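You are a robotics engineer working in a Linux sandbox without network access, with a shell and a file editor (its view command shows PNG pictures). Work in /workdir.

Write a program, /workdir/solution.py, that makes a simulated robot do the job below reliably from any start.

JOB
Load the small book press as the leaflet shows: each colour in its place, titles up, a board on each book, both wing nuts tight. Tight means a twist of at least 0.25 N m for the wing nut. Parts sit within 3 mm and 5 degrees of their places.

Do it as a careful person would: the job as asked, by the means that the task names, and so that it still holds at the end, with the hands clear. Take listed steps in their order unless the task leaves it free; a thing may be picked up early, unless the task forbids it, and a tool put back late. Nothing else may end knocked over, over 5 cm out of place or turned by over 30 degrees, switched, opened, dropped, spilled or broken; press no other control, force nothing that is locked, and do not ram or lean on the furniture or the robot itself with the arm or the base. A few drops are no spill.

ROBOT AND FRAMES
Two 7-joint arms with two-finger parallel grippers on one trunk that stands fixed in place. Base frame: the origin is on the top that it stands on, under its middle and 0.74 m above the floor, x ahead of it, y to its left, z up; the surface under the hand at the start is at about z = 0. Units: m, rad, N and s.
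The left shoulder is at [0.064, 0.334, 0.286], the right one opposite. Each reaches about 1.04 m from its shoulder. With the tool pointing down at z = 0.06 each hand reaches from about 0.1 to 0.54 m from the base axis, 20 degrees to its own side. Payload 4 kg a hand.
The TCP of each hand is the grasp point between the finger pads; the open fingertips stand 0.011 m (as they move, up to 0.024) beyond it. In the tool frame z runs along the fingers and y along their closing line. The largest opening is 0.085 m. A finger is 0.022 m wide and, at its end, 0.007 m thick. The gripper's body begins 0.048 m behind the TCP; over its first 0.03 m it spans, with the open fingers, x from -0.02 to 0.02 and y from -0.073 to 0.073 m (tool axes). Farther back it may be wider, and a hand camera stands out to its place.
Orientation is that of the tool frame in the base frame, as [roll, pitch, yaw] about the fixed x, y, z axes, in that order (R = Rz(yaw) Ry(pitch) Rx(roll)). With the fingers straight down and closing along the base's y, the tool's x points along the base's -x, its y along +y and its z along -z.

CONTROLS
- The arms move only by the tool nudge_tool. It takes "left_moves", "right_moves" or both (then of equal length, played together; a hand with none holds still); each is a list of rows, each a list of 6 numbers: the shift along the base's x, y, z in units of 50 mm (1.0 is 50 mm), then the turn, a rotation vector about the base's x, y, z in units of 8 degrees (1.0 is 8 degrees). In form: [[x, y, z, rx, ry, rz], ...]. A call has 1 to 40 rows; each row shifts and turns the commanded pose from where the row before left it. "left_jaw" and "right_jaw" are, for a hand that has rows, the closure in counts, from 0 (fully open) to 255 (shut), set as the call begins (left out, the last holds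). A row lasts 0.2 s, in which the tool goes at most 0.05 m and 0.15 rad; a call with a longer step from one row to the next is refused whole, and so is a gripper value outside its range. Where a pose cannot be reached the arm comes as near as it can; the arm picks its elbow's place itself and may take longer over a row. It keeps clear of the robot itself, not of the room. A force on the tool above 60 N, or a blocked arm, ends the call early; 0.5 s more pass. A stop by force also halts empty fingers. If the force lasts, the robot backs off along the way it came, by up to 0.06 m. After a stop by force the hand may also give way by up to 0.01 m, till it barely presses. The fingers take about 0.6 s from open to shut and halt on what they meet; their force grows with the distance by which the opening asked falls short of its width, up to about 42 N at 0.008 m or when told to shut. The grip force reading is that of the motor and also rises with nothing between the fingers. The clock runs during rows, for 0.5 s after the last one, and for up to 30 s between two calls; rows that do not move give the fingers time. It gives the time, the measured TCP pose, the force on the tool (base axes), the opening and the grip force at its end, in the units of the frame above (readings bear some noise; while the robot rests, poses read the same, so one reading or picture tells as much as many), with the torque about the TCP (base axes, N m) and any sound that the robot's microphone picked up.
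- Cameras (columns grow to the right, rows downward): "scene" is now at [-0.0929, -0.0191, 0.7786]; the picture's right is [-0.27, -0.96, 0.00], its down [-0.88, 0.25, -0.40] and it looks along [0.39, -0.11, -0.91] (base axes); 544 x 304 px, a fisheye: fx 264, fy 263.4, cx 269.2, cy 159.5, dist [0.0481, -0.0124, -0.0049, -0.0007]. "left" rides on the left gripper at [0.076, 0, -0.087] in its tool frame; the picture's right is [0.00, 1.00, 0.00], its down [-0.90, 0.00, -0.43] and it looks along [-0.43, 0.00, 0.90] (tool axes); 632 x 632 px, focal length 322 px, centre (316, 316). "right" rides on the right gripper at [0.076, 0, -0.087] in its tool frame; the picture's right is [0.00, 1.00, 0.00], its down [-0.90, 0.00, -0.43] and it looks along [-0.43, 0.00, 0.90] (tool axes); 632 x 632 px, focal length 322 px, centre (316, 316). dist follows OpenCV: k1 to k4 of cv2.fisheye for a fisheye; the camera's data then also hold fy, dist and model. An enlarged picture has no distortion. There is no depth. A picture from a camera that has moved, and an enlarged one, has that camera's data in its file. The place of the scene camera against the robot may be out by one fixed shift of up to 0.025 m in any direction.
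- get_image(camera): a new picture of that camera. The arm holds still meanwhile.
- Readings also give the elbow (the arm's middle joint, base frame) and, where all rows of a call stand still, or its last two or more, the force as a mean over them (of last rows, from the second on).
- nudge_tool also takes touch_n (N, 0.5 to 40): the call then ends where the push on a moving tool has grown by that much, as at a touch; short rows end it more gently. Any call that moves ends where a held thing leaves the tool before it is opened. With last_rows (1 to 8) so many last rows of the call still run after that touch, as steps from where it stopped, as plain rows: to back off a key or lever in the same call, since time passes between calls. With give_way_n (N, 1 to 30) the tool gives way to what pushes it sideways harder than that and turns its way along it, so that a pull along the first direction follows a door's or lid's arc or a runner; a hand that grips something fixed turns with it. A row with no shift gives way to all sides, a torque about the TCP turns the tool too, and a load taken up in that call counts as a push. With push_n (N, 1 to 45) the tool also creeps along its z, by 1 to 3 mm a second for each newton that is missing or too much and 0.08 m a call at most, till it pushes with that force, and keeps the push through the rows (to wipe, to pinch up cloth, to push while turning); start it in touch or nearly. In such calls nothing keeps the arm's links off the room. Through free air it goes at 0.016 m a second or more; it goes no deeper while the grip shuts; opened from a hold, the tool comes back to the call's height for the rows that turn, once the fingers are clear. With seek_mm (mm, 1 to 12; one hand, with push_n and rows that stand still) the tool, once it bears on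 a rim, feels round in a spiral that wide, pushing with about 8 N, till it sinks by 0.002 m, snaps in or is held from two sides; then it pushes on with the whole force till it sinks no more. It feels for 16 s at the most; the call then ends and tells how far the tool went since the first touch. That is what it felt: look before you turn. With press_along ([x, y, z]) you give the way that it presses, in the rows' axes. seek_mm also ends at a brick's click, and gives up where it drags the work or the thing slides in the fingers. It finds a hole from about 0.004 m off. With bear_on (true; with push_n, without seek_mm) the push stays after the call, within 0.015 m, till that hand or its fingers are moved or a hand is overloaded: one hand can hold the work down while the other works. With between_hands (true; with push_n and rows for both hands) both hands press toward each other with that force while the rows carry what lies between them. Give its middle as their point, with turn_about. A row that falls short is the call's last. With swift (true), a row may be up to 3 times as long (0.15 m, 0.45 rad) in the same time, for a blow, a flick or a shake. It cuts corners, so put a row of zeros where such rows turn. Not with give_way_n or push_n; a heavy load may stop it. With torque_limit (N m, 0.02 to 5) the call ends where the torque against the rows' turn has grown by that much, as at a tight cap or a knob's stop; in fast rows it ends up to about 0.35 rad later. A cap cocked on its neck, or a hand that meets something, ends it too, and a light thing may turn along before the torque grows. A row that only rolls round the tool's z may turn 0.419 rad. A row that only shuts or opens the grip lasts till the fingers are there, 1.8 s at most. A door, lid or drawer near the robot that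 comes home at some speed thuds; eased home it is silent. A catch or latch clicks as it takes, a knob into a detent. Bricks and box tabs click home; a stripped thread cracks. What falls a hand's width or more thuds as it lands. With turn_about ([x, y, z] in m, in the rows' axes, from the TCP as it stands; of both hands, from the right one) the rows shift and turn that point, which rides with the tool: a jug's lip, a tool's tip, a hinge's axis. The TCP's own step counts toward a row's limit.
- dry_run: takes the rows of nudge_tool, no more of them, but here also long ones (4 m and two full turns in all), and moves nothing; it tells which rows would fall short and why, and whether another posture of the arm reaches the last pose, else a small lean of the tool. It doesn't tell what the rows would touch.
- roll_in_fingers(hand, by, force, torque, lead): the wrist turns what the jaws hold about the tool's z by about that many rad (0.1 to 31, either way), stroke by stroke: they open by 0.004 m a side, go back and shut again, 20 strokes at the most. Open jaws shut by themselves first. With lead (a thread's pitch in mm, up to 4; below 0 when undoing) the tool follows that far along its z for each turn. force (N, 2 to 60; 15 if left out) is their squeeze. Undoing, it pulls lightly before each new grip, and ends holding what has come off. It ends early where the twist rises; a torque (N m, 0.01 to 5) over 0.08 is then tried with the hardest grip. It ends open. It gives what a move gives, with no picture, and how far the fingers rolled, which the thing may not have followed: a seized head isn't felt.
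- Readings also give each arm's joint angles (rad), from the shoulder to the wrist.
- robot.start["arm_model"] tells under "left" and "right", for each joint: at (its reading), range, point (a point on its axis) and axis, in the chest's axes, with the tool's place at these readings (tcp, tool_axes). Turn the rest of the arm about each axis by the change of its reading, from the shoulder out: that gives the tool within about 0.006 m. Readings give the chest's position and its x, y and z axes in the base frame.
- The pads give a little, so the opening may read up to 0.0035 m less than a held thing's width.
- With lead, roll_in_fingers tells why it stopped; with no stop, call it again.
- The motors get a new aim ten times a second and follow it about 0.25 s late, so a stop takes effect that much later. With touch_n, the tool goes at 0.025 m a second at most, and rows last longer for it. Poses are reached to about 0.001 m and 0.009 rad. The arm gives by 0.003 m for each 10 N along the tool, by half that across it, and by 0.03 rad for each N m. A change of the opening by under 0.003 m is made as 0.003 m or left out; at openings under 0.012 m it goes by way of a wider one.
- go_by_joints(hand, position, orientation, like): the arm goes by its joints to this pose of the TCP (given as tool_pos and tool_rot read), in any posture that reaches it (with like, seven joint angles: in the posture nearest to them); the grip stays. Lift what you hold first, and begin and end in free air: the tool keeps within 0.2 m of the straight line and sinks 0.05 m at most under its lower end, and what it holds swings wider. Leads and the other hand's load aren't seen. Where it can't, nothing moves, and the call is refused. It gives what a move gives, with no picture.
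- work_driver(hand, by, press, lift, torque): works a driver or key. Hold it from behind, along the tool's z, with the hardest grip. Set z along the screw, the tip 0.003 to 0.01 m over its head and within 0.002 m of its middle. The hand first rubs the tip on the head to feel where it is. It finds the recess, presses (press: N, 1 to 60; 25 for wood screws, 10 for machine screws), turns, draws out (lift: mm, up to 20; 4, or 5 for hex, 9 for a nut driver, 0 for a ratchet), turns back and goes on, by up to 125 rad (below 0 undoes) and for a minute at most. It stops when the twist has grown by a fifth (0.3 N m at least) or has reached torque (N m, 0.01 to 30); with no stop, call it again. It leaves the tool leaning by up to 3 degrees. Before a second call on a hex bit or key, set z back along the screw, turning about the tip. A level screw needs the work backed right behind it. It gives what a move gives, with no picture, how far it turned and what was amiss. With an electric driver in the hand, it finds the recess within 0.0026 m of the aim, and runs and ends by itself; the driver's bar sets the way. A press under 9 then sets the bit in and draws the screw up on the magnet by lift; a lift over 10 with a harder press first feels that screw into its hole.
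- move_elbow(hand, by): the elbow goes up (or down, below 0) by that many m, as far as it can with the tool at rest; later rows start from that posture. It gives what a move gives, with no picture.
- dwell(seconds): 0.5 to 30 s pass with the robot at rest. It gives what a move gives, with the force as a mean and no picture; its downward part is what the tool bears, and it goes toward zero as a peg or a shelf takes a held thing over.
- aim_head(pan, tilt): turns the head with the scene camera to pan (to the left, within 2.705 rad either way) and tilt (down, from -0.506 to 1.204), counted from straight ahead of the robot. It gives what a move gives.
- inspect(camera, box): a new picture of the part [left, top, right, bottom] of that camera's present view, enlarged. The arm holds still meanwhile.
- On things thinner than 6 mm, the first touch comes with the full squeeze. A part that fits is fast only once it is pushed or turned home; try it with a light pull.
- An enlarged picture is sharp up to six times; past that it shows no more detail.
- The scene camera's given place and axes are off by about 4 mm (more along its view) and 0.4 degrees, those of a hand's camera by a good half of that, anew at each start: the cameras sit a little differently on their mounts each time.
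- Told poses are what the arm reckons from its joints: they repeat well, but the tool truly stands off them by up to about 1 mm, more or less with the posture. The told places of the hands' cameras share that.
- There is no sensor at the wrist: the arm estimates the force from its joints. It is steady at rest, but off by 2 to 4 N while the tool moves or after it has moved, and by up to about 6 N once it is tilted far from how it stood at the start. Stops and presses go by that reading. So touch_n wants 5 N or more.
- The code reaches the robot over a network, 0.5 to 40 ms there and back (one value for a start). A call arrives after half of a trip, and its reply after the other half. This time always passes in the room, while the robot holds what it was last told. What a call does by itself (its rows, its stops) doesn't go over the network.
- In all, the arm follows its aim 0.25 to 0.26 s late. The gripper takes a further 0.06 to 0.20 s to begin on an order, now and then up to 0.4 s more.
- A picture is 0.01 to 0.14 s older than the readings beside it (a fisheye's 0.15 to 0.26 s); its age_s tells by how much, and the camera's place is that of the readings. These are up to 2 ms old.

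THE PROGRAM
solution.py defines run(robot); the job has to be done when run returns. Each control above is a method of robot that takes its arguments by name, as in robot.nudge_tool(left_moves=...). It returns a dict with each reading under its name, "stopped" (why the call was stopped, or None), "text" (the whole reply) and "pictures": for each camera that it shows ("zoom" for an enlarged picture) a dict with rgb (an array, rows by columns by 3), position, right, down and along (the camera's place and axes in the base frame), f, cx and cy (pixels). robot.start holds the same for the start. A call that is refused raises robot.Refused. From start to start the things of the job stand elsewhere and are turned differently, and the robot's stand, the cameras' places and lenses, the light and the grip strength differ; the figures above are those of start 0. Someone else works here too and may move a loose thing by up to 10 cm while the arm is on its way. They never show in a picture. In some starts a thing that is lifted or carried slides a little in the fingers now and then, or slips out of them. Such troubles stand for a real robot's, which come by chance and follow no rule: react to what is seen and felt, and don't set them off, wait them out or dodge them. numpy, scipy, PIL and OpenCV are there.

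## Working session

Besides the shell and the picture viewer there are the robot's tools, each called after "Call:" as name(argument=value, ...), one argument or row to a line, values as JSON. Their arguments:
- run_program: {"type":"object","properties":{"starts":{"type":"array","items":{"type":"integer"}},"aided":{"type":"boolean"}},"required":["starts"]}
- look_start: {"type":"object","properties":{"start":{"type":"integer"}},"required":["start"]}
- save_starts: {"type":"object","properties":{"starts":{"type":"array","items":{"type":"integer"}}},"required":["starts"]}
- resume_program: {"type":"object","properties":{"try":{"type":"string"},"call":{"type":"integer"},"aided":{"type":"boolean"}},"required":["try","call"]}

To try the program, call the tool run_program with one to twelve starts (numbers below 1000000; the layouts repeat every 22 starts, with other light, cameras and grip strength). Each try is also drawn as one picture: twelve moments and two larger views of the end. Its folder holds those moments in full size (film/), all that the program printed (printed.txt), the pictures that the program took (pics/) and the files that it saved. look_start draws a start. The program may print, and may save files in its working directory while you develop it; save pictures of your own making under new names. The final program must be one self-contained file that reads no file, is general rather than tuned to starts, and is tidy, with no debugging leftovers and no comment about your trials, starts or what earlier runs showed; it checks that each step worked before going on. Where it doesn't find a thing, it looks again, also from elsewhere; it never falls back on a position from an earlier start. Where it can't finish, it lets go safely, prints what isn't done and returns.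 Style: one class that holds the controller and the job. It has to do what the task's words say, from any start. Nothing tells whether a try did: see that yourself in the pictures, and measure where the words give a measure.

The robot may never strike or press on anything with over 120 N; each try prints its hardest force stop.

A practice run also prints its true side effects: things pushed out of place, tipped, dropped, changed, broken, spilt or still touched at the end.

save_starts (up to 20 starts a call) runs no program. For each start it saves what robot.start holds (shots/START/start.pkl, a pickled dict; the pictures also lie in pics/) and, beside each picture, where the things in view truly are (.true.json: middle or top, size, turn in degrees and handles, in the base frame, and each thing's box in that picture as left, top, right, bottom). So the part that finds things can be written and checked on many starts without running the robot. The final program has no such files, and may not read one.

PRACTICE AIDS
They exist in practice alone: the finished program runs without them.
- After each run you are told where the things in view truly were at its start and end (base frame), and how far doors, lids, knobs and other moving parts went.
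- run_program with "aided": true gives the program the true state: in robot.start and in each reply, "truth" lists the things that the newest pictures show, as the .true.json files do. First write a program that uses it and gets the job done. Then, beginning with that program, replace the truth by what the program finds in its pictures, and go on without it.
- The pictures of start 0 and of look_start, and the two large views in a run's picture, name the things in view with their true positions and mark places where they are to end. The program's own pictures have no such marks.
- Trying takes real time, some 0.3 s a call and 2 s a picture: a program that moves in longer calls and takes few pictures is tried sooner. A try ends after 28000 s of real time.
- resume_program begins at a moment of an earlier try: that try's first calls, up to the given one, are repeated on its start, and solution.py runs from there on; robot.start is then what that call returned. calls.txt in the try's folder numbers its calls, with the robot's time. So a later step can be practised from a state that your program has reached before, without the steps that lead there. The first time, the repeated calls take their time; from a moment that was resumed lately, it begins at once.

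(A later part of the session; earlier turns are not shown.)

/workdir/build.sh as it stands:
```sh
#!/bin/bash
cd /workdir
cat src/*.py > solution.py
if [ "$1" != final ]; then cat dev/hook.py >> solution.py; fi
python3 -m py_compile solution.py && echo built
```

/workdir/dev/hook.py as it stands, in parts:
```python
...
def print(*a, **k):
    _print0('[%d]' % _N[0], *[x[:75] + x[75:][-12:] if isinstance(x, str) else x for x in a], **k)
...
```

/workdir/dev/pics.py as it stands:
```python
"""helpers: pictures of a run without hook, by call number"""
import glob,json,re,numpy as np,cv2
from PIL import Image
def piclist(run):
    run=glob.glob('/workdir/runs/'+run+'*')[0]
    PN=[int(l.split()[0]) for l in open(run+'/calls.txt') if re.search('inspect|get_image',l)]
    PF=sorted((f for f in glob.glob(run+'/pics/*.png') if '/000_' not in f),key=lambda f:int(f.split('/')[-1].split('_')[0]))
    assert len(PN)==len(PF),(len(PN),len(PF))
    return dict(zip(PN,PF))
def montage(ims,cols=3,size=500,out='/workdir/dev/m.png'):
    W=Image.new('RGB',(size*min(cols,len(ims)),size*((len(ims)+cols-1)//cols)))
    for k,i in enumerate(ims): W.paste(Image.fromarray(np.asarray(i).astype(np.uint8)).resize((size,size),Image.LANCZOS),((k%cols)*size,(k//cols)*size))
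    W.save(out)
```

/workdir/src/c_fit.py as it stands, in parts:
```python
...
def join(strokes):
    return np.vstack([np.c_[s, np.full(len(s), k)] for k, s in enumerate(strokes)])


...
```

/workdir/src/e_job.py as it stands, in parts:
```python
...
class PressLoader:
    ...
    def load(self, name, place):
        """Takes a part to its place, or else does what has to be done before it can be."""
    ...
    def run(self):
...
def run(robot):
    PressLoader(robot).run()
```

Call:
run_program(
  starts=[180,181,182,183,184,185,186,187,188,189,190,191],
)

```text
start 180: the program ran to its end; ended at 1344 s after 717 calls; force stops 0; side effects: none; picture: runs/081_start180/film.png
truly, at the start (base frame, m): small book press middle [0.306, -0.188, 0.066], turned -23.0 degrees; miniature book middle [0.36, 0.108, 0.011], turned -91.0 degrees; pressing board middle [0.254, -0.37, 0.009], turned -100.0 degrees; miniature book middle [0.267, 0.195, 0.011], turned -96.0 degrees; pressing board middle [0.242, -0.451, 0.009], turned -97.0 degrees; miniature book middle [0.258, 0.031, 0.011], turned -92.0 degrees; pressing board middle [0.231, -0.532, 0.009], turned -95.0 degrees; miniature book middle [0.356, 0.026, 0.011], turned -91.0 degrees; pressing board middle [0.351, -0.384, 0.009], turned -100.0 degrees; miniature book middle [0.262, 0.113, 0.011], turned -96.0 degrees; pressing board middle [0.339, -0.465, 0.009], turned -97.0 degrees; miniature book middle [0.364, 0.19, 0.011], turned -92.0 degrees; pressing board middle [0.328, -0.546, 0.009], turned -95.0 degrees; press beam middle [0.422, -0.477, 0.013], turned -98.0 degrees; steel collar middle [0.442, 0.129, 0.009], turned -93.0 degrees; steel collar middle [0.439, 0.079,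 0.009], turned -93.0 degrees
truly, at the end (base frame, m): small book press middle [0.305, -0.188, 0.066], turned -23.0 degrees; miniature book middle [0.267, -0.171, 0.029], turned -23.0 degrees; pressing board middle [0.344, -0.205, 0.063], turned -23.0 degrees; miniature book middle [0.344, -0.204, 0.029], turned -23.0 degrees; pressing board middle [0.267, -0.172, 0.086], turned -23.0 degrees; miniature book middle [0.267, -0.171, 0.052], turned -23.0 degrees; pressing board middle [0.268, -0.171, 0.04], turned -23.0 degrees; miniature book middle [0.344, -0.205, 0.052], turned -23.0 degrees; pressing board middle [0.344, -0.205, 0.04], turned -23.0 degrees; miniature book middle [0.267, -0.171, 0.075], turned -23.0 degrees; pressing board middle [0.345, -0.203, 0.086], turned -23.0 degrees; miniature book middle [0.344, -0.204, 0.075], turned -23.0 degrees; pressing board middle [0.268, -0.171, 0.063], turned -23.0 degrees; press beam middle [0.306, -0.187, 0.1], turned -23.0 degrees; steel collar middle [0.399, -0.229, 0.113], turned -128.0 degrees; steel collar middle [0.212, -0.148, 0.113], turned -147.0 degrees
Setback: the board is not where it was seen.
The press is loaded and both wing nuts are tight.

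start 181: the program ran to its end; ended at 1147 s after 645 calls; force stops 0; side effects: none; picture: runs/081_start181/film.png
truly, at the start (base frame, m): small book press middle [0.357, -0.136, 0.066], turned 176.0 degrees; miniature book middle [0.37, 0.12, 0.011], turned -88.0 degrees; pressing board middle [0.269, -0.375, 0.009], turned -92.0 degrees; miniature book middle [0.272, 0.202, 0.011], turned -93.0 degrees; pressing board middle [0.268, -0.457, 0.009], turned -89.0 degrees; miniature book middle [0.272, 0.038, 0.011], turned -89.0 degrees; pressing board middle [0.268, -0.539, 0.009], turned -87.0 degrees; miniature book middle [0.37, 0.038, 0.011], turned -88.0 degrees; pressing board middle [0.367, -0.375, 0.009], turned -92.0 degrees; miniature book middle [0.272, 0.12, 0.011], turned -93.0 degrees; pressing board middle [0.366, -0.457, 0.009], turned -89.0 degrees; miniature book middle [0.37, 0.202, 0.011], turned -89.0 degrees; pressing board middle [0.366, -0.539, 0.009], turned -87.0 degrees; press beam middle [0.449, -0.458, 0.013], turned -90.0 degrees; steel collar middle [0.45, 0.145, 0.009], turned -90.0 degrees; steel collar middle [0.45, 0.095, 0.009], turned -90.0 degrees
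truly, at the end (base frame, m): small book press middle [0.357, -0.136, 0.066], turned 176.0 degrees; miniature book middle [0.399, -0.138, 0.029], turned 176.0 degrees; pressing board middle [0.4, -0.138, 0.086], turned -4.0 degrees; pressing board middle [0.316, -0.133, 0.04], turned -4.0 degrees; miniature book middle [0.4, -0.139, 0.052], turned 176.0 degrees; pressing board middle [0.316, -0.132, 0.086], turned -4.0 degrees; miniature book middle [0.315, -0.133, 0.052], turned 175.0 degrees; pressing board middle [0.316, -0.133, 0.063], turned -4.0 degrees; miniature book middle [0.4, -0.138, 0.075], turned 176.0 degrees; pressing board middle [0.399, -0.138, 0.04], turned -4.0 degrees; miniature book middle [0.315, -0.132, 0.075], turned 176.0 degrees; pressing board middle [0.399, -0.139, 0.063], turned -4.0 degrees; press beam middle [0.357, -0.136, 0.1], turned -4.0 degrees; steel collar middle [0.255, -0.128, 0.113], turned -124.0 degrees; wing nut middle [0.255, -0.128, 0.129], turned -161.0 degrees; wing nut middle [0.459, -0.143, 0.13], turned 124.0 degrees
The press is loaded and both wing nuts are tight.

start 182: the program ran to its end; ended at 1222 s after 655 calls; force stops 0; side effects: none; picture: runs/081_start182/film.png
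truly, at the start (base frame, m): small book press middle [0.363, -0.11, 0.066], turned 59.0 degrees; miniature book middle [0.37, 0.17, 0.011], turned -88.0 degrees; pressing board middle [0.255, -0.332, 0.009], turned -88.0 degrees; miniature book middle [0.272, 0.252, 0.011], turned -93.0 degrees; pressing board middle [0.262, -0.414, 0.009], turned -85.0 degrees; miniature book middle [0.272, 0.088, 0.011], turned -89.0 degrees; pressing board middle [0.268, -0.495, 0.009], turned -83.0 degrees; miniature book middle [0.37, 0.088, 0.011], turned -88.0 degrees; pressing board middle [0.353, -0.324, 0.009], turned -88.0 degrees; miniature book middle [0.272, 0.17, 0.011], turned -93.0 degrees; pressing board middle [0.359, -0.406, 0.009], turned -85.0 degrees; miniature book middle [0.37, 0.252, 0.011], turned -89.0 degrees; pressing board middle [0.366, -0.488, 0.009], turned -83.0 degrees; press beam middle [0.442, -0.4, 0.013], turned -86.0 degrees; steel collar middle [0.45, 0.195, 0.009], turned -90.0 degrees; steel collar middle [0.45, 0.145, 0.009], turned -90.0 degrees
truly, at the end (base frame, m): small book press middle [0.363, -0.11, 0.066], turned 59.0 degrees; miniature book middle [0.342, -0.146, 0.029], turned 60.0 degrees; pressing board middle [0.341, -0.146, 0.063], turned -121.0 degrees; miniature book middle [0.384, -0.075, 0.029], turned 59.0 degrees; pressing board middle [0.385, -0.074, 0.086], turned -121.0 degrees; miniature book middle [0.342, -0.147, 0.052], turned 59.0 degrees; pressing board middle [0.341, -0.146, 0.086], turned -121.0 degrees; miniature book middle [0.384, -0.073, 0.052], turned 60.0 degrees; pressing board middle [0.34, -0.146, 0.04], turned -121.0 degrees; miniature book middle [0.341, -0.146, 0.075], turned 59.0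 degrees; pressing board middle [0.385, -0.074, 0.063], turned -121.0 degrees; miniature book middle [0.385, -0.073, 0.075], turned 60.0 degrees; pressing board middle [0.384, -0.074, 0.04], turned -121.0 degrees; press beam middle [0.362, -0.111, 0.1], turned 59.0 degrees; steel collar middle [0.31, -0.198, 0.113], turned -121.0 degrees; steel collar middle [0.415, -0.023, 0.113], turned -91.0 degrees
The press is loaded and both wing nuts are tight.

start 183: the program ran to its end; ended at 1141 s after 637 calls; force stops 0; side effects: none; picture: runs/081_start183/film.png
truly, at the start (base frame, m): small book press middle [0.377, -0.128, 0.066], turned -83.0 degrees; miniature book middle [0.381, 0.148, 0.011], turned 92.0 degrees; pressing board middle [0.272, -0.328, 0.009], turned -92.0 degrees; miniature book middle [0.26, 0.232, 0.011], turned -91.0 degrees; pressing board middle [0.272, -0.41, 0.009], turned -89.0 degrees; miniature book middle [0.266, 0.068, 0.011], turned -87.0 degrees; pressing board middle [0.272, -0.492, 0.009], turned -87.0 degrees; miniature book middle [0.364, 0.072, 0.011], turned -86.0 degrees; pressing board middle [0.37, -0.328, 0.009], turned -92.0 degrees; miniature book middle [0.263, 0.15, 0.011], turned -91.0 degrees; pressing board middle [0.37, -0.41, 0.009], turned -89.0 degrees; miniature book middle [0.357, 0.236, 0.011], turned -87.0 degrees; pressing board middle [0.37, -0.492, 0.009], turned -87.0 degrees; press beam middle [0.453, -0.41, 0.013], turned -90.0 degrees; steel collar middle [0.44, 0.182, 0.009], turned -88.0 degrees; steel collar middle [0.442, 0.132, 0.009], turned -88.0 degrees
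truly, at the end (base frame, m): small book press middle [0.377, -0.128, 0.066], turned -83.0 degrees; miniature book middle [0.372, -0.087, 0.029], turned -82.0 degrees; pressing board middle [0.382, -0.171, 0.04], turned -83.0 degrees; miniature book middle [0.383, -0.17, 0.029], turned -83.0 degrees; pressing board middle [0.373, -0.086, 0.086], turned -83.0 degrees; miniature book middle [0.372, -0.087, 0.052], turned -83.0 degrees; pressing board middle [0.383, -0.169, 0.086], turned -82.0 degrees; miniature book middle [0.383, -0.17, 0.052], turned -83.0 degrees; pressing board middle [0.372, -0.087, 0.04], turned -83.0 degrees; miniature book middle [0.373, -0.086, 0.075], turned -83.0 degrees; pressing board middle [0.373, -0.087, 0.063], turned -83.0 degrees; miniature book middle [0.382, -0.17, 0.075], turned -83.0 degrees; pressing board middle [0.384, -0.17, 0.063], turned -83.0 degrees; press beam middle [0.378, -0.128, 0.1], turned 97.0 degrees; steel collar middle [0.391, -0.23, 0.113], turned -110.0 degrees; wing nut middle [0.364, -0.027, 0.13], turned 127.0 degrees
The press is loaded and both wing nuts are tight.

start 184: the program ran to its end; ended at 1207 s after 658 calls; force stops 0; side effects: none; picture: runs/081_start184/film.png
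truly, at the start (base frame, m): small book press middle [0.364, -0.134, 0.066], turned -92.0 degrees; miniature book middle [0.37, 0.17, 0.011], turned -88.0 degrees; pressing board middle [0.272, -0.328, 0.009], turned -92.0 degrees; miniature book middle [0.272, 0.252, 0.011], turned -93.0 degrees; pressing board middle [0.272, -0.41, 0.009], turned -89.0 degrees; miniature book middle [0.272, 0.088, 0.011], turned -89.0 degrees; pressing board middle [0.272, -0.492, 0.009], turned -87.0 degrees; miniature book middle [0.37, 0.088, 0.011], turned -88.0 degrees; pressing board middle [0.37, -0.328, 0.009], turned -92.0 degrees; miniature book middle [0.272, 0.17, 0.011], turned -93.0 degrees; pressing board middle [0.37, -0.41, 0.009], turned -89.0 degrees; miniature book middle [0.37, 0.252, 0.011], turned -89.0 degrees; pressing board middle [0.37, -0.492, 0.009], turned -87.0 degrees; press beam middle [0.453, -0.41, 0.013], turned -90.0 degrees; steel collar middle [0.45, 0.195, 0.009], turned -90.0 degrees; steel collar middle [0.45, 0.145, 0.009], turned -90.0 degrees
truly, at the end (base frame, m): small book press middle [0.364, -0.134, 0.066], turned -92.0 degrees; miniature book middle [0.366, -0.092, 0.029], turned -92.0 degrees; pressing board middle [0.362, -0.176, 0.063], turned -92.0 degrees; miniature book middle [0.363, -0.176, 0.029], turned -92.0 degrees; pressing board middle [0.365, -0.092, 0.063], turned -92.0 degrees; miniature book middle [0.366, -0.092, 0.052], turned -92.0 degrees; pressing board middle [0.362, -0.176, 0.086], turned -92.0 degrees; miniature book middle [0.363, -0.176, 0.052], turned -92.0 degrees; pressing board middle [0.365, -0.092, 0.04], turned -92.0 degrees; miniature book middle [0.365, -0.093, 0.075], turned -92.0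 degrees; pressing board middle [0.362, -0.176, 0.04], turned -92.0 degrees; miniature book middle [0.362, -0.176, 0.075], turned -92.0 degrees; pressing board middle [0.365, -0.093, 0.086], turned -91.0 degrees; press beam middle [0.364, -0.134, 0.099], turned 88.0 degrees; steel collar middle [0.368, -0.032, 0.113], turned -122.0 degrees; steel collar middle [0.36, -0.235, 0.113], turned -122.0 degrees
Setback: the left hand did not get to its aim (stopped in row 4 (left hand): the held thing left the tool; the commanded pose is now the measured one).
The press is loaded and both wing nuts are tight.

start 185: the program ran to its end; ended at 1341 s after 747 calls; force stops 0; side effects: none; picture: runs/081_start185/film.png
truly, at the start (base frame, m): small book press middle [0.304, -0.16, 0.066], turned 117.0 degrees; miniature book middle [0.37, 0.12, 0.011], turned -88.0 degrees; pressing board middle [0.258, -0.376, 0.009], turned -89.0 degrees; miniature book middle [0.272, 0.202, 0.011], turned -93.0 degrees; pressing board middle [0.262, -0.458, 0.009], turned -86.0 degrees; miniature book middle [0.272, 0.038, 0.011], turned -89.0 degrees; pressing board middle [0.266, -0.54, 0.009], turned -84.0 degrees; miniature book middle [0.37, 0.038, 0.011], turned -88.0 degrees; pressing board middle [0.356, -0.371, 0.009], turned -89.0 degrees; miniature book middle [0.272, 0.12, 0.011], turned -93.0 degrees; pressing board middle [0.36, -0.453, 0.009], turned -86.0 degrees; miniature book middle [0.37, 0.202, 0.011], turned -89.0 degrees; pressing board middle [0.364, -0.535, 0.009], turned -84.0 degrees; press beam middle [0.443, -0.449, 0.013], turned -87.0 degrees; steel collar middle [0.45, 0.145, 0.009], turned -90.0 degrees; steel collar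 middle [0.45, 0.095, 0.009], turned -90.0 degrees
truly, at the end (base frame, m): small book press middle [0.303, -0.16, 0.066], turned 118.0 degrees; miniature book middle [0.323, -0.198, 0.029], turned 118.0 degrees; pressing board middle [0.323, -0.199, 0.063], turned -63.0 degrees; pressing board middle [0.323, -0.199, 0.086], turned -63.0 degrees; miniature book middle [0.323, -0.198, 0.052], turned 117.0 degrees; pressing board middle [0.283, -0.123, 0.086], turned -62.0 degrees; miniature book middle [0.284, -0.124, 0.052], turned 118.0 degrees; pressing board middle [0.284, -0.124, 0.063], turned -62.0 degrees; miniature book middle [0.324, -0.197, 0.075], turned 118.0 degrees; pressing board middle [0.324, -0.198, 0.04], turned -63.0 degrees; miniature book middle [0.284, -0.123, 0.075], turned 118.0 degrees; pressing board middle [0.285, -0.123, 0.04], turned -63.0 degrees; press beam middle [0.304, -0.16, 0.099], turned 118.0 degrees; steel collar middle [0.35, -0.251, 0.113], turned -123.0 degrees; steel collar middle [0.255, -0.07, 0.113], turned -123.0 degrees; wing nut middle [0.351, -0.251, 0.13], turned 165.0 degrees
Setback: the right hand did not get to its aim (stopped in row 4 (right hand): the held thing left the tool; the commanded pose is now the measured one).
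The press is loaded and both wing nuts are tight.

start 186: the program ran to its end; ended at 1213 s after 670 calls; force stops 0; side effects: none; picture: runs/081_start186/film.png
truly, at the start (base frame, m): small book press middle [0.375, -0.13, 0.066], turned -101.0 degrees; miniature book middle [0.37, 0.17, 0.011], turned -88.0 degrees; pressing board middle [0.256, -0.332, 0.009], turned -95.0 degrees; miniature book middle [0.272, 0.252, 0.011], turned -93.0 degrees; pressing board middle [0.252, -0.414, 0.009], turned -92.0 degrees; miniature book middle [0.272, 0.088, 0.011], turned -89.0 degrees; pressing board middle [0.248, -0.496, 0.009], turned -90.0 degrees; miniature book middle [0.37, 0.088, 0.011], turned -88.0 degrees; pressing board middle [0.354, -0.337, 0.009], turned -95.0 degrees; miniature book middle [0.272, 0.17, 0.011], turned -93.0 degrees; pressing board middle [0.35, -0.419, 0.009], turned -92.0 degrees; miniature book middle [0.37, 0.252, 0.011], turned -89.0 degrees; pressing board middle [0.346, -0.501, 0.009], turned -90.0 degrees; press beam middle [0.433, -0.423, 0.013], turned -93.0 degrees; steel collar middle [0.45, 0.195, 0.009], turned -90.0 degrees; steel collar middle [0.45, 0.145, 0.009], turned -90.0 degrees
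truly, at the end (base frame, m): small book press middle [0.375, -0.13, 0.066], turned -101.0 degrees; miniature book middle [0.383, -0.088, 0.029], turned -101.0 degrees; pressing board middle [0.383, -0.089, 0.086], turned -101.0 degrees; miniature book middle [0.367, -0.171, 0.029], turned -101.0 degrees; pressing board middle [0.367, -0.171, 0.086], turned -101.0 degrees; miniature book middle [0.383, -0.089, 0.052], turned -101.0 degrees; pressing board middle [0.367, -0.172, 0.04], turned -101.0 degrees; miniature book middle [0.368, -0.172, 0.052], turned -100.0 degrees; pressing board middle [0.384, -0.089, 0.063], turned -101.0 degrees; miniature book middle [0.383, -0.088, 0.075], turned -100.0 degrees; pressing board middle [0.383, -0.089, 0.04], turned -101.0 degrees; miniature book middle [0.368, -0.171, 0.075], turned -101.0 degrees; pressing board middle [0.367, -0.172, 0.063], turned -101.0 degrees; press beam middle [0.376, -0.131, 0.1], turned 79.0 degrees; steel collar middle [0.356, -0.231, 0.113], turned -131.0 degrees; wing nut middle [0.356, -0.23, 0.13], turned -123.0 degrees
Setback: the collar is not where it was seen.
The press is loaded and both wing nuts are tight.

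start 187: the program ran to its end; ended at 1320 s after 712 calls; force stops 0; side effects: none; picture: runs/081_start187/film.png
truly, at the start (base frame, m): small book press middle [0.339, -0.132, 0.066], turned 28.0 degrees; miniature book middle [0.349, 0.156, 0.011], turned -87.0 degrees; pressing board middle [0.253, -0.31, 0.009], turned -95.0 degrees; miniature book middle [0.25, 0.237, 0.011], turned -92.0 degrees; pressing board middle [0.249, -0.392, 0.009], turned -92.0 degrees; miniature book middle [0.252, 0.073, 0.011], turned -88.0 degrees; pressing board middle [0.245, -0.474, 0.009], turned -90.0 degrees; miniature book middle [0.35, 0.074, 0.011], turned -87.0 degrees; pressing board middle [0.351, -0.315, 0.009], turned -95.0 degrees; miniature book middle [0.251, 0.155, 0.011], turned -92.0 degrees; pressing board middle [0.347, -0.397, 0.009], turned -92.0 degrees; miniature book middle [0.348, 0.238, 0.011], turned -88.0 degrees; pressing board middle [0.343, -0.479, 0.009], turned -90.0 degrees; press beam middle [0.43, -0.401, 0.013], turned -93.0 degrees; steel collar middle [0.429, 0.182, 0.009], turned -89.0 degrees; steel collar middle [0.429, 0.132, 0.009], turned -89.0 degrees
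truly, at the end (base frame, m): small book press middle [0.339, -0.132, 0.066], turned 28.0 degrees; miniature book middle [0.302, -0.153, 0.029], turned 28.0 degrees; pressing board middle [0.375, -0.113, 0.086], turned 29.0 degrees; miniature book middle [0.376, -0.113, 0.029], turned 28.0 degrees; pressing board middle [0.303, -0.154, 0.063], turned 28.0 degrees; miniature book middle [0.302, -0.153, 0.052], turned 27.0 degrees; pressing board middle [0.375, -0.112, 0.063], turned 28.0 degrees; miniature book middle [0.377, -0.111, 0.052], turned 28.0 degrees; pressing board middle [0.302, -0.152, 0.086], turned 28.0 degrees; miniature book middle [0.302, -0.152, 0.075], turned 27.0 degrees; pressing board middle [0.376, -0.113, 0.04], turned 28.0 degrees; miniature book middle [0.376, -0.113, 0.075], turned 28.0 degrees; pressing board middle [0.302, -0.153, 0.04], turned 28.0 degrees; press beam middle [0.339, -0.132, 0.099], turned 28.0 degrees; steel collar middle [0.43, -0.085, 0.113], turned -121.0 degrees; steel collar middle [0.249, -0.18, 0.113], turned -122.0 degrees
Setback: the black is not where it was seen.
The press is loaded and both wing nuts are tight.

start 188: the program ran to its end; ended at 1843 s after 990 calls; force stops 0; side effects: none; picture: runs/081_start188/film.png
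truly, at the start (base frame, m): small book press middle [0.322, -0.137, 0.066], turned -144.0 degrees; miniature book middle [0.352, 0.161, 0.011], turned -89.0 degrees; pressing board middle [0.272, -0.328, 0.009], turned -92.0 degrees; miniature book middle [0.256, 0.245, 0.011], turned -94.0 degrees; pressing board middle [0.272, -0.41, 0.009], turned -89.0 degrees; miniature book middle [0.253, 0.081, 0.011], turned -90.0 degrees; pressing board middle [0.272, -0.492, 0.009], turned -87.0 degrees; miniature book middle [0.351, 0.079, 0.011], turned -89.0 degrees; pressing board middle [0.37, -0.328, 0.009], turned -92.0 degrees; miniature book middle [0.254, 0.163, 0.011], turned -94.0 degrees; pressing board middle [0.37, -0.41, 0.009], turned -89.0 degrees; miniature book middle [0.354, 0.243, 0.011], turned -90.0 degrees; pressing board middle [0.37, -0.492, 0.009], turned -87.0 degrees; press beam middle [0.453, -0.41, 0.013], turned -90.0 degrees; steel collar middle [0.433, 0.184, 0.009], turned -91.0 degrees; steel collar middle [0.432, 0.134, 0.009], turned -91.0 degrees
truly, at the end (base frame, m): small book press middle [0.323, -0.135, 0.066], turned -145.0 degrees; miniature book middle [0.357, -0.111, 0.029], turned -145.0 degrees; pressing board middle [0.29, -0.16, 0.04], turned 36.0 degrees; pressing board middle [0.289, -0.159, 0.086], turned 35.0 degrees; miniature book middle [0.358, -0.112, 0.052], turned -145.0 degrees; pressing board middle [0.358, -0.111, 0.086], turned 35.0 degrees; miniature book middle [0.29, -0.16, 0.052], turned -144.0 degrees; pressing board middle [0.358, -0.114, 0.063], turned 36.0 degrees; miniature book middle [0.357, -0.114, 0.074], turned -145.0 degrees; pressing board middle [0.291, -0.161, 0.063], turned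 37.0 degrees; miniature book middle [0.291, -0.16, 0.075], turned -144.0 degrees; pressing board middle [0.358, -0.112, 0.04], turned 36.0 degrees; press beam middle [0.323, -0.134, 0.099], turned 35.0 degrees; steel collar middle [0.239, -0.193, 0.113], turned -146.0 degrees; wing nut middle [0.24, -0.193, 0.13], turned -21.0 degrees; wing nut middle [0.407, -0.076, 0.129], turned 21.0 degrees
Setback: the beam did not come down to its place.
Setback: the beam did not come down to its place.
Setback: the beam did not come down to its place.
Setback: the right hand did not get to its aim (stopped in row 4 (right hand): the held thing left the tool; the commanded pose is now the measured one).
Setback: a board under the beam is out of its place.
The press is loaded and both wing nuts are tight.

start 189: the program ran to its end; ended at 1123 s after 627 calls; force stops 0; side effects: none; picture: runs/081_start189/film.png
truly, at the start (base frame, m): small book press middle [0.375, -0.134, 0.066], turned -86.0 degrees; miniature book middle [0.356, 0.157, 0.011], turned -86.0 degrees; pressing board middle [0.26, -0.333, 0.009], turned -96.0 degrees; miniature book middle [0.255, 0.235, 0.011], turned -91.0 degrees; pressing board middle [0.255, -0.415, 0.009], turned -93.0 degrees; miniature book middle [0.261, 0.072, 0.011], turned -87.0 degrees; pressing board middle [0.249, -0.497, 0.009], turned -91.0 degrees; miniature book middle [0.359, 0.075, 0.011], turned -86.0 degrees; pressing board middle [0.358, -0.339, 0.009], turned -96.0 degrees; miniature book middle [0.258, 0.154, 0.011], turned -91.0 degrees; pressing board middle [0.353, -0.421, 0.009], turned -93.0 degrees; miniature book middle [0.353, 0.239, 0.011], turned -87.0 degrees; pressing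 board middle [0.347, -0.503, 0.009], turned -91.0 degrees; press beam middle [0.436, -0.427, 0.013], turned -94.0 degrees; steel collar middle [0.435, 0.185, 0.009], turned -88.0 degrees; steel collar middle [0.437, 0.135, 0.009], turned -88.0 degrees
truly, at the end (base frame, m): small book press middle [0.375, -0.134, 0.066], turned -86.0 degrees; miniature book middle [0.373, -0.092, 0.029], turned -87.0 degrees; pressing board middle [0.378, -0.176, 0.04], turned -87.0 degrees; miniature book middle [0.378, -0.176, 0.029], turned -87.0 degrees; pressing board middle [0.378, -0.175, 0.086], turned -86.0 degrees; miniature book middle [0.373, -0.092, 0.052], turned -87.0 degrees; pressing board middle [0.377, -0.176, 0.063], turned -86.0 degrees; miniature book middle [0.378, -0.176, 0.052], turned -87.0 degrees; pressing board middle [0.373, -0.091, 0.04], turned -86.0 degrees; miniature book middle [0.373, -0.091, 0.075], turned -87.0 degrees; pressing board middle [0.374, -0.092, 0.086], turned -86.0 degrees; miniature book middle [0.377, -0.175, 0.075], turned -87.0 degrees; pressing board middle [0.373, -0.092, 0.063], turned -86.0 degrees; press beam middle [0.375, -0.133, 0.1], turned 93.0 degrees; steel collar middle [0.381, -0.235, 0.113], turned -115.0 degrees; wing nut middle [0.369, -0.032, 0.13], turned 107.0 degrees
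The press is loaded and both wing nuts are tight.

start 190: the program ran to its end; ended at 1390 s after 742 calls; force stops 0; side effects: none; picture: runs/081_start190/film.png
truly, at the start (base frame, m): small book press middle [0.311, -0.128, 0.066], turned -30.0 degrees; miniature book middle [0.361, 0.161, 0.011], turned -91.0 degrees; pressing board middle [0.26, -0.322, 0.009], turned -97.0 degrees; miniature book middle [0.267, 0.247, 0.011], turned -96.0 degrees; pressing board middle [0.254, -0.404, 0.009], turned -94.0 degrees; miniature book middle [0.26, 0.084, 0.011], turned -92.0 degrees; pressing board middle [0.247, -0.486, 0.009], turned -92.0 degrees; miniature book middle [0.357, 0.079, 0.011], turned -91.0 degrees; pressing board middle [0.358, -0.331, 0.009], turned -97.0 degrees; miniature book middle [0.263, 0.165, 0.011], turned -96.0 degrees; pressing board middle [0.351, -0.412, 0.009], turned -94.0 degrees; miniature book middle [0.365, 0.243, 0.011], turned -92.0 degrees; pressing board middle [0.344, -0.494, 0.009], turned -92.0 degrees; press beam middle [0.434, -0.419, 0.013], turned -95.0 degrees; steel collar middle [0.442, 0.182, 0.009], turned -93.0 degrees; steel collar middle [0.44, 0.132, 0.009], turned -93.0 degrees
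truly, at the end (base frame, m): small book press middle [0.311, -0.128, 0.066], turned -30.0 degrees; miniature book middle [0.274, -0.107, 0.029], turned -29.0 degrees; pressing board middle [0.347, -0.149, 0.04], turned -31.0 degrees; miniature book middle [0.347, -0.148, 0.029], turned -30.0 degrees; pressing board middle [0.347, -0.148, 0.063], turned -30.0 degrees; miniature book middle [0.274, -0.108, 0.052], turned -29.0 degrees; pressing board middle [0.274, -0.107, 0.063], turned -29.0 degrees; miniature book middle [0.348, -0.149, 0.052], turned -30.0 degrees; pressing board middle [0.274, -0.107, 0.04], turned -29.0 degrees; miniature book middle [0.274, -0.107, 0.075], turned -29.0 degrees; pressing board middle [0.347, -0.148, 0.086], turned -29.0 degrees; miniature book middle [0.346, -0.149, 0.075], turned -30.0 degrees; pressing board middle [0.274, -0.107, 0.086], turned -30.0 degrees; press beam middle [0.31, -0.127, 0.099], turned -29.0 degrees; steel collar middle [0.399, -0.178, 0.113], turned -123.0 degrees; steel collar middle [0.222, -0.079, 0.113], turned -92.0 degrees
Setback: the right hand did not get to its aim (stopped in row 4 (right hand): the held thing left the tool; the commanded pose is now the measured one).
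Setback: the right hand did not get to its aim (stopped in row 16 (right hand): the held thing left the tool; the commanded pose is now the measured one).
Setback: the right hand did not get to its aim (stopped in row 5 (right hand): the held thing left the tool; the commanded pose is now the measured one).
The press is loaded and both wing nuts are tight.

start 191: the program ran to its end; ended at 1379 s after 718 calls; force stops 0; side effects: none; picture: runs/081_start191/film.png
truly, at the start (base frame, m): small book press middle [0.329, -0.069, 0.066], turned 25.0 degrees; miniature book middle [0.351, 0.202, 0.011], turned -88.0 degrees; pressing board middle [0.26, -0.281, 0.009], turned -95.0 degrees; miniature book middle [0.254, 0.284, 0.011], turned -93.0 degrees; pressing board middle [0.256, -0.363, 0.009], turned -92.0 degrees; miniature book middle [0.253, 0.12, 0.011], turned -89.0 degrees; pressing board middle [0.252, -0.445, 0.009], turned -90.0 degrees; miniature book middle [0.351, 0.12, 0.011], turned -88.0 degrees; pressing board middle [0.358, -0.286, 0.009], turned -95.0 degrees; miniature book middle [0.253, 0.202, 0.011], turned -93.0 degrees; pressing board middle [0.354, -0.368, 0.009], turned -92.0 degrees; miniature book middle [0.352, 0.284, 0.011], turned -89.0 degrees; pressing board middle [0.35, -0.45, 0.009], turned -90.0 degrees; press beam middle [0.437, -0.372, 0.013], turned -93.0 degrees; steel collar middle [0.432, 0.226, 0.009], turned -90.0 degrees; steel collar middle [0.431, 0.176, 0.009], turned -90.0 degrees
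truly, at the end (base frame, m): small book press middle [0.329, -0.069, 0.066], turned 25.0 degrees; miniature book middle [0.292, -0.087, 0.029], turned 25.0 degrees; pressing board middle [0.367, -0.052, 0.063], turned 25.0 degrees; miniature book middle [0.367, -0.05, 0.029], turned 25.0 degrees; pressing board middle [0.292, -0.087, 0.04], turned 25.0 degrees; miniature book middle [0.291, -0.086, 0.052], turned 25.0 degrees; pressing board middle [0.367, -0.05, 0.086], turned 25.0 degrees; miniature book middle [0.367, -0.051, 0.052], turned 25.0 degrees; pressing board middle [0.292, -0.086, 0.063], turned 25.0 degrees; miniature book middle [0.292, -0.086, 0.075], turned 25.0 degrees; pressing board middle [0.291, -0.085, 0.086], turned 25.0 degrees; pressing board middle [0.367, -0.05, 0.04], turned 25.0 degrees; press beam middle [0.328, -0.068, 0.1], turned 25.0 degrees; steel collar middle [0.421, -0.026, 0.113], turned -95.0 degrees; steel collar middle [0.236, -0.112, 0.113], turned -125.0 degrees; wing nut middle [0.422, -0.026, 0.13], turned -59.0 degrees
Setback: the right hand did not get to its aim (stopped in row 7 (right hand): the held thing left the tool; the commanded pose is now the measured one).
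Setback: the board is not where it was seen.
The press is loaded and both wing nuts are tight.
```

```bash
cd /workdir && cat > dev/meas.py <<'E'
import numpy as np
def meas(D):
  for k,s in D.items():
    p,sl,b=s.split('|'); p=np.array(p.split(),float); b=np.array(b.split(),float); sl=np.array([t.split() for t in sl.split(',')],float)
    u=42*np.array([np.cos(np.radians(p[2])),np.sin(np.radians(p[2]))])
    e=np.minimum(np.linalg.norm(sl[:,:2]-p[:2]-u,axis=1),np.linalg.norm(sl[:,:2]-p[:2]+u,axis=1))
    print(k,len(sl),'slabs worst',np.sort(e)[-3:].round(1),'beam %.1f mm'%np.linalg.norm(b[:2]-p[:2]))
E
python3 - <<'E'
import sys; sys.path.insert(0,'dev')
from meas import meas
meas({180:"305 -188 -23|267 -171,344 -205,344 -204,267 -172,267 -171,268 -171,344 -205,344 -205,267 -171,345 -203,344 -204,268 -171|306 -187",
181:"357 -136 176|399 -138,400 -138,316 -133,400 -139,316 -132,315 -133,316 -133,400 -138,399 -138,315 -132,399 -139|357 -136",
182:"363 -110 59|342 -146,341 -146,384 -75,385 -74,342 -147,341 -146,384 -73,340 -146,341 -146,385 -74,385 -73,384 -74|362 -111",
183:"377 -128 -83|372 -87,382 -171,383 -170,373 -86,372 -87,383 -169,383 -170,372 -87,373 -86,373 -87,382 -170,384 -170|378 -128",
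184:"364 -134 -92|366 -92,362 -176,363 -176,365 -92,366 -92,362 -176,363 -176,365 -92,365 -93,362 -176,362 -176,365 -93|364 -134",
185:"303 -160 118|323 -198,323 -199,323 -199,323 -198,283 -123,284 -124,284 -124,324 -197,324 -198,284 -123,285 -123|304 -160",
186:"375 -130 -101|383 -88,383 -89,367 -171,367 -171,383 -89,367 -172,368 -172,384 -89,383 -88,383 -89,368 -171,367 -172|376 -131",
187:"339 -132 28|302 -153,375 -113,376 -113,303 -154,302 -153,375 -112,377 -111,302 -152,302 -152,376 -113,376 -113,302 -153|339 -132",
188:"323 -135 -145|357 -111,290 -160,289 -159,358 -112,358 -111,290 -160,358 -114,357 -114,291 -161,291 -160,358 -112|323 -134",
189:"375 -134 -86|373 -92,378 -176,378 -176,378 -175,373 -92,377 -176,378 -176,373 -91,373 -91,374 -92,377 -175,373 -92|375 -133",
190:"311 -128 -30|274 -107,347 -149,347 -148,347 -148,274 -108,274 -107,348 -149,274 -107,274 -107,347 -148,346 -149,274 -107|310 -127",
191:"329 -69 25|292 -87,367 -52,367 -50,292 -87,291 -86,367 -50,367 -51,292 -86,292 -86,291 -85,367 -50|328 -68"})
from pics import *
s=''.join({'nudge_tool':'.','inspect':'I','get_image':'G','dry_run':'d','go_by_joints':'J'}[l.split()[3]] for l in open('runs/081_start188/calls.txt'))
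for m in re.finditer('d[^d]*',s):
    if 260<m.start()<600: print(m.start()+1,m.group()[:70])
E
./build.sh
```

```text
180 12 slabs worst [1.8 1.8 1.9] beam 1.4 mm
181 11 slabs worst [1.4 1.4 1.4] beam 0.0 mm
182 12 slabs worst [1.2 1.2 1.4] beam 1.4 mm
183 12 slabs worst [1.3 1.3 1.9] beam 1.0 mm
184 12 slabs worst [0.5 1.1 1.1] beam 0.0 mm
185 11 slabs worst [1.7 1.9 1.9] beam 1.0 mm
186 12 slabs worst [1.  1.  1.3] beam 1.4 mm
187 12 slabs worst [1.3 1.6 2.5] beam 0.0 mm
188 11 slabs worst [3.1 3.1 3.1] beam 1.0 mm
189 12 slabs worst [1.4 1.4 1.9] beam 1.0 mm
190 12 slabs worst [1.1 1.2 1.4] beam 1.4 mm
191 11 slabs worst [1.3 1.3 1.8] beam 1.4 mm
281 d...I..I..G..I.....I
301 d...I..I....GI..................I.I.I.I.I.I.I.I.I.I
352 d...I..I....GI...............I.I.I.I.I.I.I.I.J.I.I
402 d...I..I....GI........I.I.I.I.I.I.I.I.
440 d.I..I....GI......................I
475 d...I..I....I........I
497 d...I..I....I.......I
518 d...I..I....I................................................
579 d...I..I....I.......................................................I.
built
```

Call:
run_program(
  starts=[188],
  aided=true,
)

```text
start 188: the program ran to its end; ended at 1654 s after 947 calls; force stops 0; side effects: none; picture: runs/082_start188/film.png
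truly, at the start (base frame, m): small book press middle [0.322, -0.137, 0.066], turned -144.0 degrees; miniature book middle [0.352, 0.161, 0.011], turned -89.0 degrees; pressing board middle [0.272, -0.328, 0.009], turned -92.0 degrees; miniature book middle [0.256, 0.245, 0.011], turned -94.0 degrees; pressing board middle [0.272, -0.41, 0.009], turned -89.0 degrees; miniature book middle [0.253, 0.081, 0.011], turned -90.0 degrees; pressing board middle [0.272, -0.492, 0.009], turned -87.0 degrees; miniature book middle [0.351, 0.079, 0.011], turned -89.0 degrees; pressing board middle [0.37, -0.328, 0.009], turned -92.0 degrees; miniature book middle [0.254, 0.163, 0.011], turned -94.0 degrees; pressing board middle [0.37, -0.41, 0.009], turned -89.0 degrees; miniature book middle [0.354, 0.243, 0.011], turned -90.0 degrees; pressing board middle [0.37, -0.492, 0.009], turned -87.0 degrees; press beam middle [0.453, -0.41, 0.013], turned -90.0 degrees; steel collar middle [0.433, 0.184, 0.009], turned -91.0 degrees; steel collar middle [0.432, 0.134, 0.009], turned -91.0 degrees
truly, at the end (base frame, m): small book press middle [0.32, -0.138, 0.066], turned -144.0 degrees; miniature book middle [0.352, -0.116, 0.029], turned -145.0 degrees; pressing board middle [0.286, -0.165, 0.04], turned 36.0 degrees; pressing board middle [0.354, -0.114, 0.086], turned 36.0 degrees; miniature book middle [0.352, -0.116, 0.052], turned -145.0 degrees; pressing board middle [0.287, -0.163, 0.086], turned 35.0 degrees; miniature book middle [0.286, -0.163, 0.052], turned -144.0 degrees; pressing board middle [0.351, -0.117, 0.063], turned 36.0 degrees; miniature book middle [0.35, -0.118, 0.075], turned -144.0 degrees; pressing board middle [0.286, -0.165, 0.063], turned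 36.0 degrees; miniature book middle [0.285, -0.165, 0.075], turned -144.0 degrees; pressing board middle [0.353, -0.116, 0.04], turned 36.0 degrees; press beam middle [0.32, -0.137, 0.1], turned 36.0 degrees; steel collar middle [0.403, -0.078, 0.113], turned -115.0 degrees; steel collar middle [0.237, -0.197, 0.113], turned -145.0 degrees; wing nut middle [0.238, -0.197, 0.13], turned -62.0 degrees
[43] survey 4s 17 least merit 0.79
[327] Setback: the beam did not come down to its place.
[328] Setback: the right hand did not get to its aim (stopped in row 4 (right hanasured one).
[341] hunt beam [ 0.33  -0.138] 8s [([0.322, -0.138, 0.091], 0, 0.91)]
[708] Setback: a board under the beam is out of its place.
[947] The press is loaded and both wing nuts are tight.
boa -1.1,1.1/0.5/0.80 | bla -1.3,0.4/0.2/0.98 | g3.3@128 | g2.7@129 | g0.7@100 | g-0.1@30 | T0.59 | g0.3@167 | T0.78 | boa 9.4,1.7/0.6/0.90 | boa 7.7,1.8/0.6/0.82 | boa 4.5,2.1/0.1/1.00 | g-0.3@158 | g-0.5@86 | g0.3@116 | boa 6.4,2.0/0.9/1.00 | boa 3.6,2.2/0.1/0.98 | boa -0.6,1.2/0.1/1.00 | boa -0.0,0.6/0.5/0.96 | g2.0@167 | g1.9@85 | g0.7@124 | g0.0@57 | T0.53 | g-0.2@166 | T0.59 | boa 1.1,0.5/0.2/1.00 | boa -0.3,1.0/0.6/1.00 least confirms []
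calls 947 cpu 63
```

```bash
cd /workdir && ./build.sh final && python3 - <<'E'
import pickle,numpy as np,sys
from scipy.spatial.transform import Rotation as R
np.set_printoptions(precision=1,suppress=True,linewidth=200)
D=pickle.load(open('runs/082_start188/log.pkl','rb'))
for n,name,a,r in D['log']:
    if 304<=n<=330 and name=='nudge_tool':
        h='right' if 'right_moves' in a else 'left'
        rows=np.array(a[h+'_moves']); 
        print(n,h[0],len(rows),(rows[:,:3].sum(0)*50),a.get('touch_n',''),'pos',np.array(r[h+'_tool_pos'])*1e3,'rot',np.degrees(r[h+'_tool_rot']),'F',np.array(r[h+'_contact_force']),'T',np.round(r[h+'_wrist_torque'],2).tolist(),'w%.1f'%(r[h+'_grip_width']*1e3),str(r['stopped'])[8:16])
for t in D['truth']:
    if 290<t[0]<420:
        print(t[0],t[1],t[2],[(x['name'][-5:],(np.array(x.get('middle'))*1e3).round(1).tolist(),x.get('turned',x.get('turn'))) for x in t[3] if ('press' in x['name'] and 'board' not in x['name']) or x.get('middle',[0,0,0])[2]>0.08])
E
```

```text
built
304 r 8 [ 41.8 -88.4  16.4]  pos [ 316.9 -232.7  190.3] rot [-179.8   -0.2   96.6] F [-1.7  0.2 -0.3] T [-0.06, -0.18, -0.1] w84.7 
308 r 31 [ 136.5 -186.7   -0.3]  pos [ 453.9 -420.2  190. ] rot [179.7   0.3 -90. ] F [-1.3  0.8 -0.3] T [-0.18, -0.14, -0.02] w44.0 
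309 r 2 [-0.5  0.8  0. ]  pos [ 453.9 -419.   190.8] rot [180.   -0.1 -90.3] F [-0.8  0.1 -0.6] T [-0.18, -0.1, -0.17] w44.0 
310 r 19 [ -0.5  -0.4 -88.8] 10 pos [ 453.3 -418.9  102.1] rot [179.8  -0.1 -89.8] F [-1.3  0.7  2. ] T [-0.09, -0.15, 0.0] w44.0 
312 r 2 [-0.3  0.9  0.4]  pos [ 454.  -417.7  102.3] rot [179.9  -0.1 -89.8] F [-1.3  0.   1.6] T [0.03, -0.15, -0.07] w44.0 
313 r 19 [ -0.9  -0.8 -69.9] 7 pos [ 453.2 -418.4   32.4] rot [180.    0.2 -90.2] F [-2.5  0.2  1.3] T [-0.03, -0.28, -0.11] w44.0 
315 r 3 [0. 0. 0.]  pos [ 453.2 -418.4   32.4] rot [-180.     0.2  -90.1] F [-2.5  0.6  1.5] T [-0.29, -0.37, -0.1] w34.0 
316 r 27 [-104.1  257.7  157.6]  pos [ 348.6 -159.6  189.7] rot [-179.8    0.2   35.5] F [-1.4 -1.2 -1.3] T [0.14, -0.27, -0.12] w34.0 
317 r 2 [ 0.4 -1.2  0. ]  pos [ 349.2 -161.1  190.1] rot [179.9   0.7  36. ] F [-0.6 -0.1 -2. ] T [-0.09, 0.0, -0.04] w34.0 
318 r 5 [ -0.2   0.3 -17.9] 10 pos [ 349.2 -160.8  171.9] rot [179.8   0.1  35.4] F [-0.5  0.7  0.1] T [-0.23, -0.08, -0.09] w34.0 
321 r 3 [-20.1  27.   -3.9]  pos [ 328.6 -133.5  168.4] rot [179.8   0.1  35.9] F [ 0.1 -0.4 -1.9] T [0.09, -0.04, -0.03] w34.0 
322 r 2 [ 0.3 -0.2 -5.1]  pos [ 329.1 -133.5  163. ] rot [179.8   0.   36.4] F [-0.3 -0.2 -0.6] T [-0.07, -0.09, -0.08] w34.0 
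323 r 2 [-0.2 -0.2  0.3]  pos [ 329.2 -133.4  163.5] rot [-179.7    0.3   36.4] F [-0.7 -0.5 -0.8] T [-0.01, -0.1, -0.08] w34.0 
324 r 2 [-0.3 -0.3 -0.2]  pos [ 328.6 -133.8  162.9] rot [179.8   0.1  36.4] F [-0.6 -0.7  0.1] T [0.09, -0.02, -0.07] w34.0 
325 r 10 [ 0.3  0.1 -8.1] 7 pos [ 329.3 -134.5  155.5] rot [179.8   0.5  36.5] F [1.1 0.6 3.4] T [-0.19, 0.22, -0.06] w34.0 
326 r 12 [  0.   -0.  -32.5] 10 pos [ 330.  -133.6  143.7] rot [180.    0.2  36.5] F [2. 2. 0.] T [-0.05, -0.12, -0.07] w34.0 in row 7
327 r 28 [ -1.1  -0.1 -26.4] 7 pos [ 329.7 -133.5  143.7] rot [179.9  -0.1  36.4] F [ 2.4  3.2 -0.2] T [-0.06, -0.09, -0.04] w34.0 in row 4
328 r 23 [ 123.5 -284.9   46.3]  pos [ 330.5 -137.9  189.7] rot [-179.9    0.1   34.4] F [-2.4 -0.9 -0.9] T [-0.01, -0.36, -0.03] w24.1 in row 4
329 r 3 [0. 0. 0.]  pos [ 330.5 -137.9  189.6] rot [-179.9    0.1   34.4] F [-2.3 -1.4 -0.8] T [0.05, -0.35, -0.03] w44.0 
330 r 2 [ 0.   0.  10.3]  pos [ 330.3 -138.1  200.1] rot [-179.9    0.1   34.4] F [-0.5 -2.  -2. ] T [0.27, -0.02, -0.01] w44.0 Traceback (most recent call last):
  File "<stdin>", line 12, in <module>
TypeError: unsupported operand type(s) for *: 'NoneType' and 'float'
```

```bash
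cd /workdir && python3 - <<'E'
import pickle,numpy as np,sys,glob
np.set_printoptions(precision=1,suppress=True,linewidth=200)
D=pickle.load(open('runs/082_start188/log.pkl','rb'))
for n,name,a,r in D['log']:
    if n in(305,319,320,332,334) and 'truth' in r:
        print(n,[{k:v for k,v in x.items() if k in('name','middle','top','turned','turn','tilt')} for x in r['truth'] if 'beam' in x['name'] or 'book press' in x['name']])
    if n in (326,327): print(r['stopped'], r['text'][:0])
for t in D['truth']:
    if 290<t[0]<360:
        print(t[0],t[1],t[2],[(x['name'][-5:],(np.array(x.get('middle',x.get('top')))*1e3).round(1).tolist()) for x in t[3] if 'book press' in x['name'] or x.get('middle',x.get('top'))[2]>0.07])
print(t[3][0])
import subprocess
print(subprocess.run("grep -l 'beam did not come\|beam does not' runs/*/printed.txt | tr '\n' ' '",shell=True,capture_output=True,text=True).stdout)
E
python3 - <<'E'
import sys; sys.path.insert(0,'/workdir/dev')
from pics import *
P=piclist('082_start188'); ns=[n for n in P if 318<n<337]; print(ns)
montage([np.array(Image.open(P[n]).convert('RGB')) for n in ns[:4]],4,400)
E
```

```text
305 [{'name': 'small book press', 'tilt': 0}, {'name': 'press beam', 'tilt': 0}]
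319 [{'name': 'small book press', 'tilt': 0}, {'name': 'press beam', 'tilt': 0}]
320 [{'name': 'small book press', 'tilt': 0}, {'name': 'press beam', 'tilt': 0}]
stopped in row 7 (right hand): the force on the tool changed by as much as was asked; the commanded pose now lies on the row's line, as far along as the tool got 
stopped in row 4 (right hand): the force on the tool changed by as much as was asked; the commanded pose now lies on the row's line, as far along as the tool got 
332 [{'name': 'small book press', 'tilt': 0}, {'name': 'press beam', 'tilt': 0}]
334 [{'name': 'small book press', 'tilt': 0}, {'name': 'press beam', 'tilt': 0}]
[319, 320, 333, 335]<stdin>:13: SyntaxWarning: invalid escape sequence '\|'
Traceback (most recent call last):
  File "<stdin>", line 10, in <module>
TypeError: unsupported operand type(s) for *: 'NoneType' and 'float'
```

View /workdir/dev/m.png

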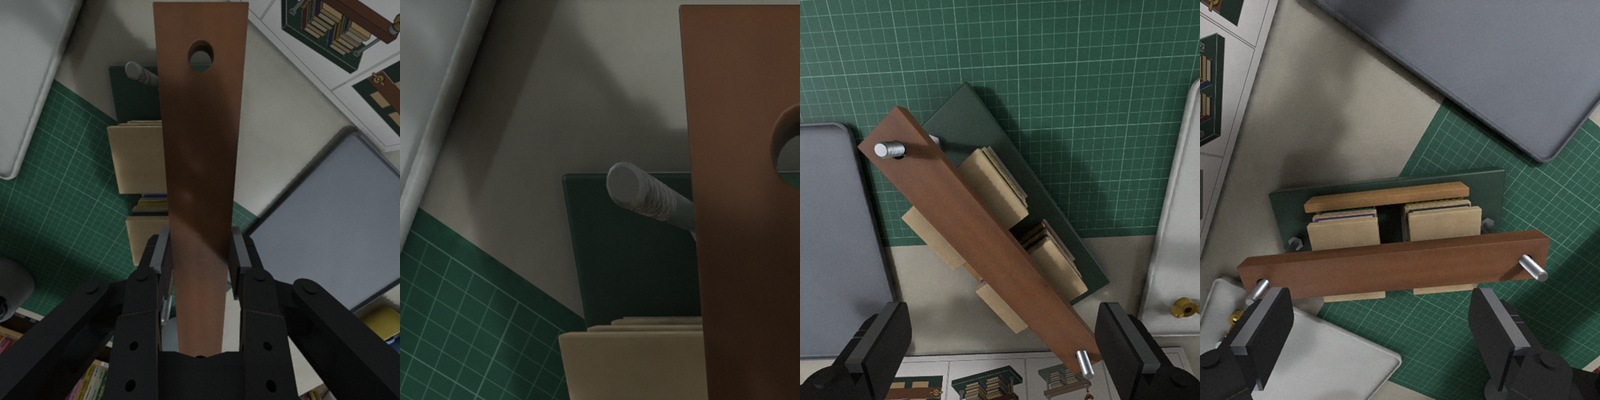

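```bash
cd /workdir && python3 - <<'E'
import pickle,numpy as np,sys,glob
np.set_printoptions(precision=1,suppress=True,linewidth=200)
D=pickle.load(open('runs/082_start188/log.pkl','rb'))
print([x for x in D['truth'][0][3] if 'book press' in x['name']][0])
def pos(x): return next(np.array(v) for k,v in x.items() if k.startswith(('middle','top','pos','cent')))
for n,name,a,r in D['log']:
    if n in(305,319,320,333,335) and 'truth' in r:
        print(n,[(x['name'][-5:],(pos(x)*1e3).round(1).tolist(),[v for k,v in x.items() if k.startswith(('turn','yaw'))]) for x in r['truth'] if 'book press' in x['name'] or pos(x)[2]>0.08])
E
grep -l 'beam did not come\|beam does not' runs/*/printed.txt | tr '\n' ' '
```

```text
{'name': 'small book press', 'centre': [0.322, -0.137, 0.066], 'size': [0.24, 0.11, 0.132], 'yaw': -144.0, 'tilt': 0, 'foot_top_z': [0.0, 0.132]}
305 [('press', [322.0, -137.0, 66.0], [-144.0]), ('board', [356.0, -113.0, 86.0], [36.0]), ('board', [289.0, -162.0, 86.0], [36.0])]
319 [('press', [322.0, -137.0, 66.0], [-144.0]), ('board', [356.0, -113.0, 86.0], [36.0]), ('board', [289.0, -162.0, 86.0], [36.0]), (' beam', [342.0, -165.0, 153.0], [36.0])]
320 [('press', [322.0, -137.0, 66.0], [-144.0]), ('board', [356.0, -113.0, 86.0], [36.0]), ('board', [289.0, -162.0, 86.0], [36.0]), (' beam', [342.0, -165.0, 153.0], [36.0])]
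333 [('press', [320.0, -138.0, 66.0], [-144.0]), ('board', [350.0, -118.0, 86.0], [35.0]), ('board', [285.0, -166.0, 86.0], [36.0]), (' beam', [321.0, -138.0, 99.0], [36.0])]
335 [('press', [320.0, -138.0, 66.0], [-144.0]), ('board', [350.0, -118.0, 86.0], [35.0]), ('board', [285.0, -166.0, 86.0], [36.0]), (' beam', [321.0, -138.0, 99.0], [36.0])]
runs/021_start4/printed.txt runs/052_start79/printed.txt runs/067_start108/printed.txt runs/070_start125/printed.txt runs/076_start167/printed.txt runs/081_start188/printed.txt runs/082_start188/printed.txt 
```

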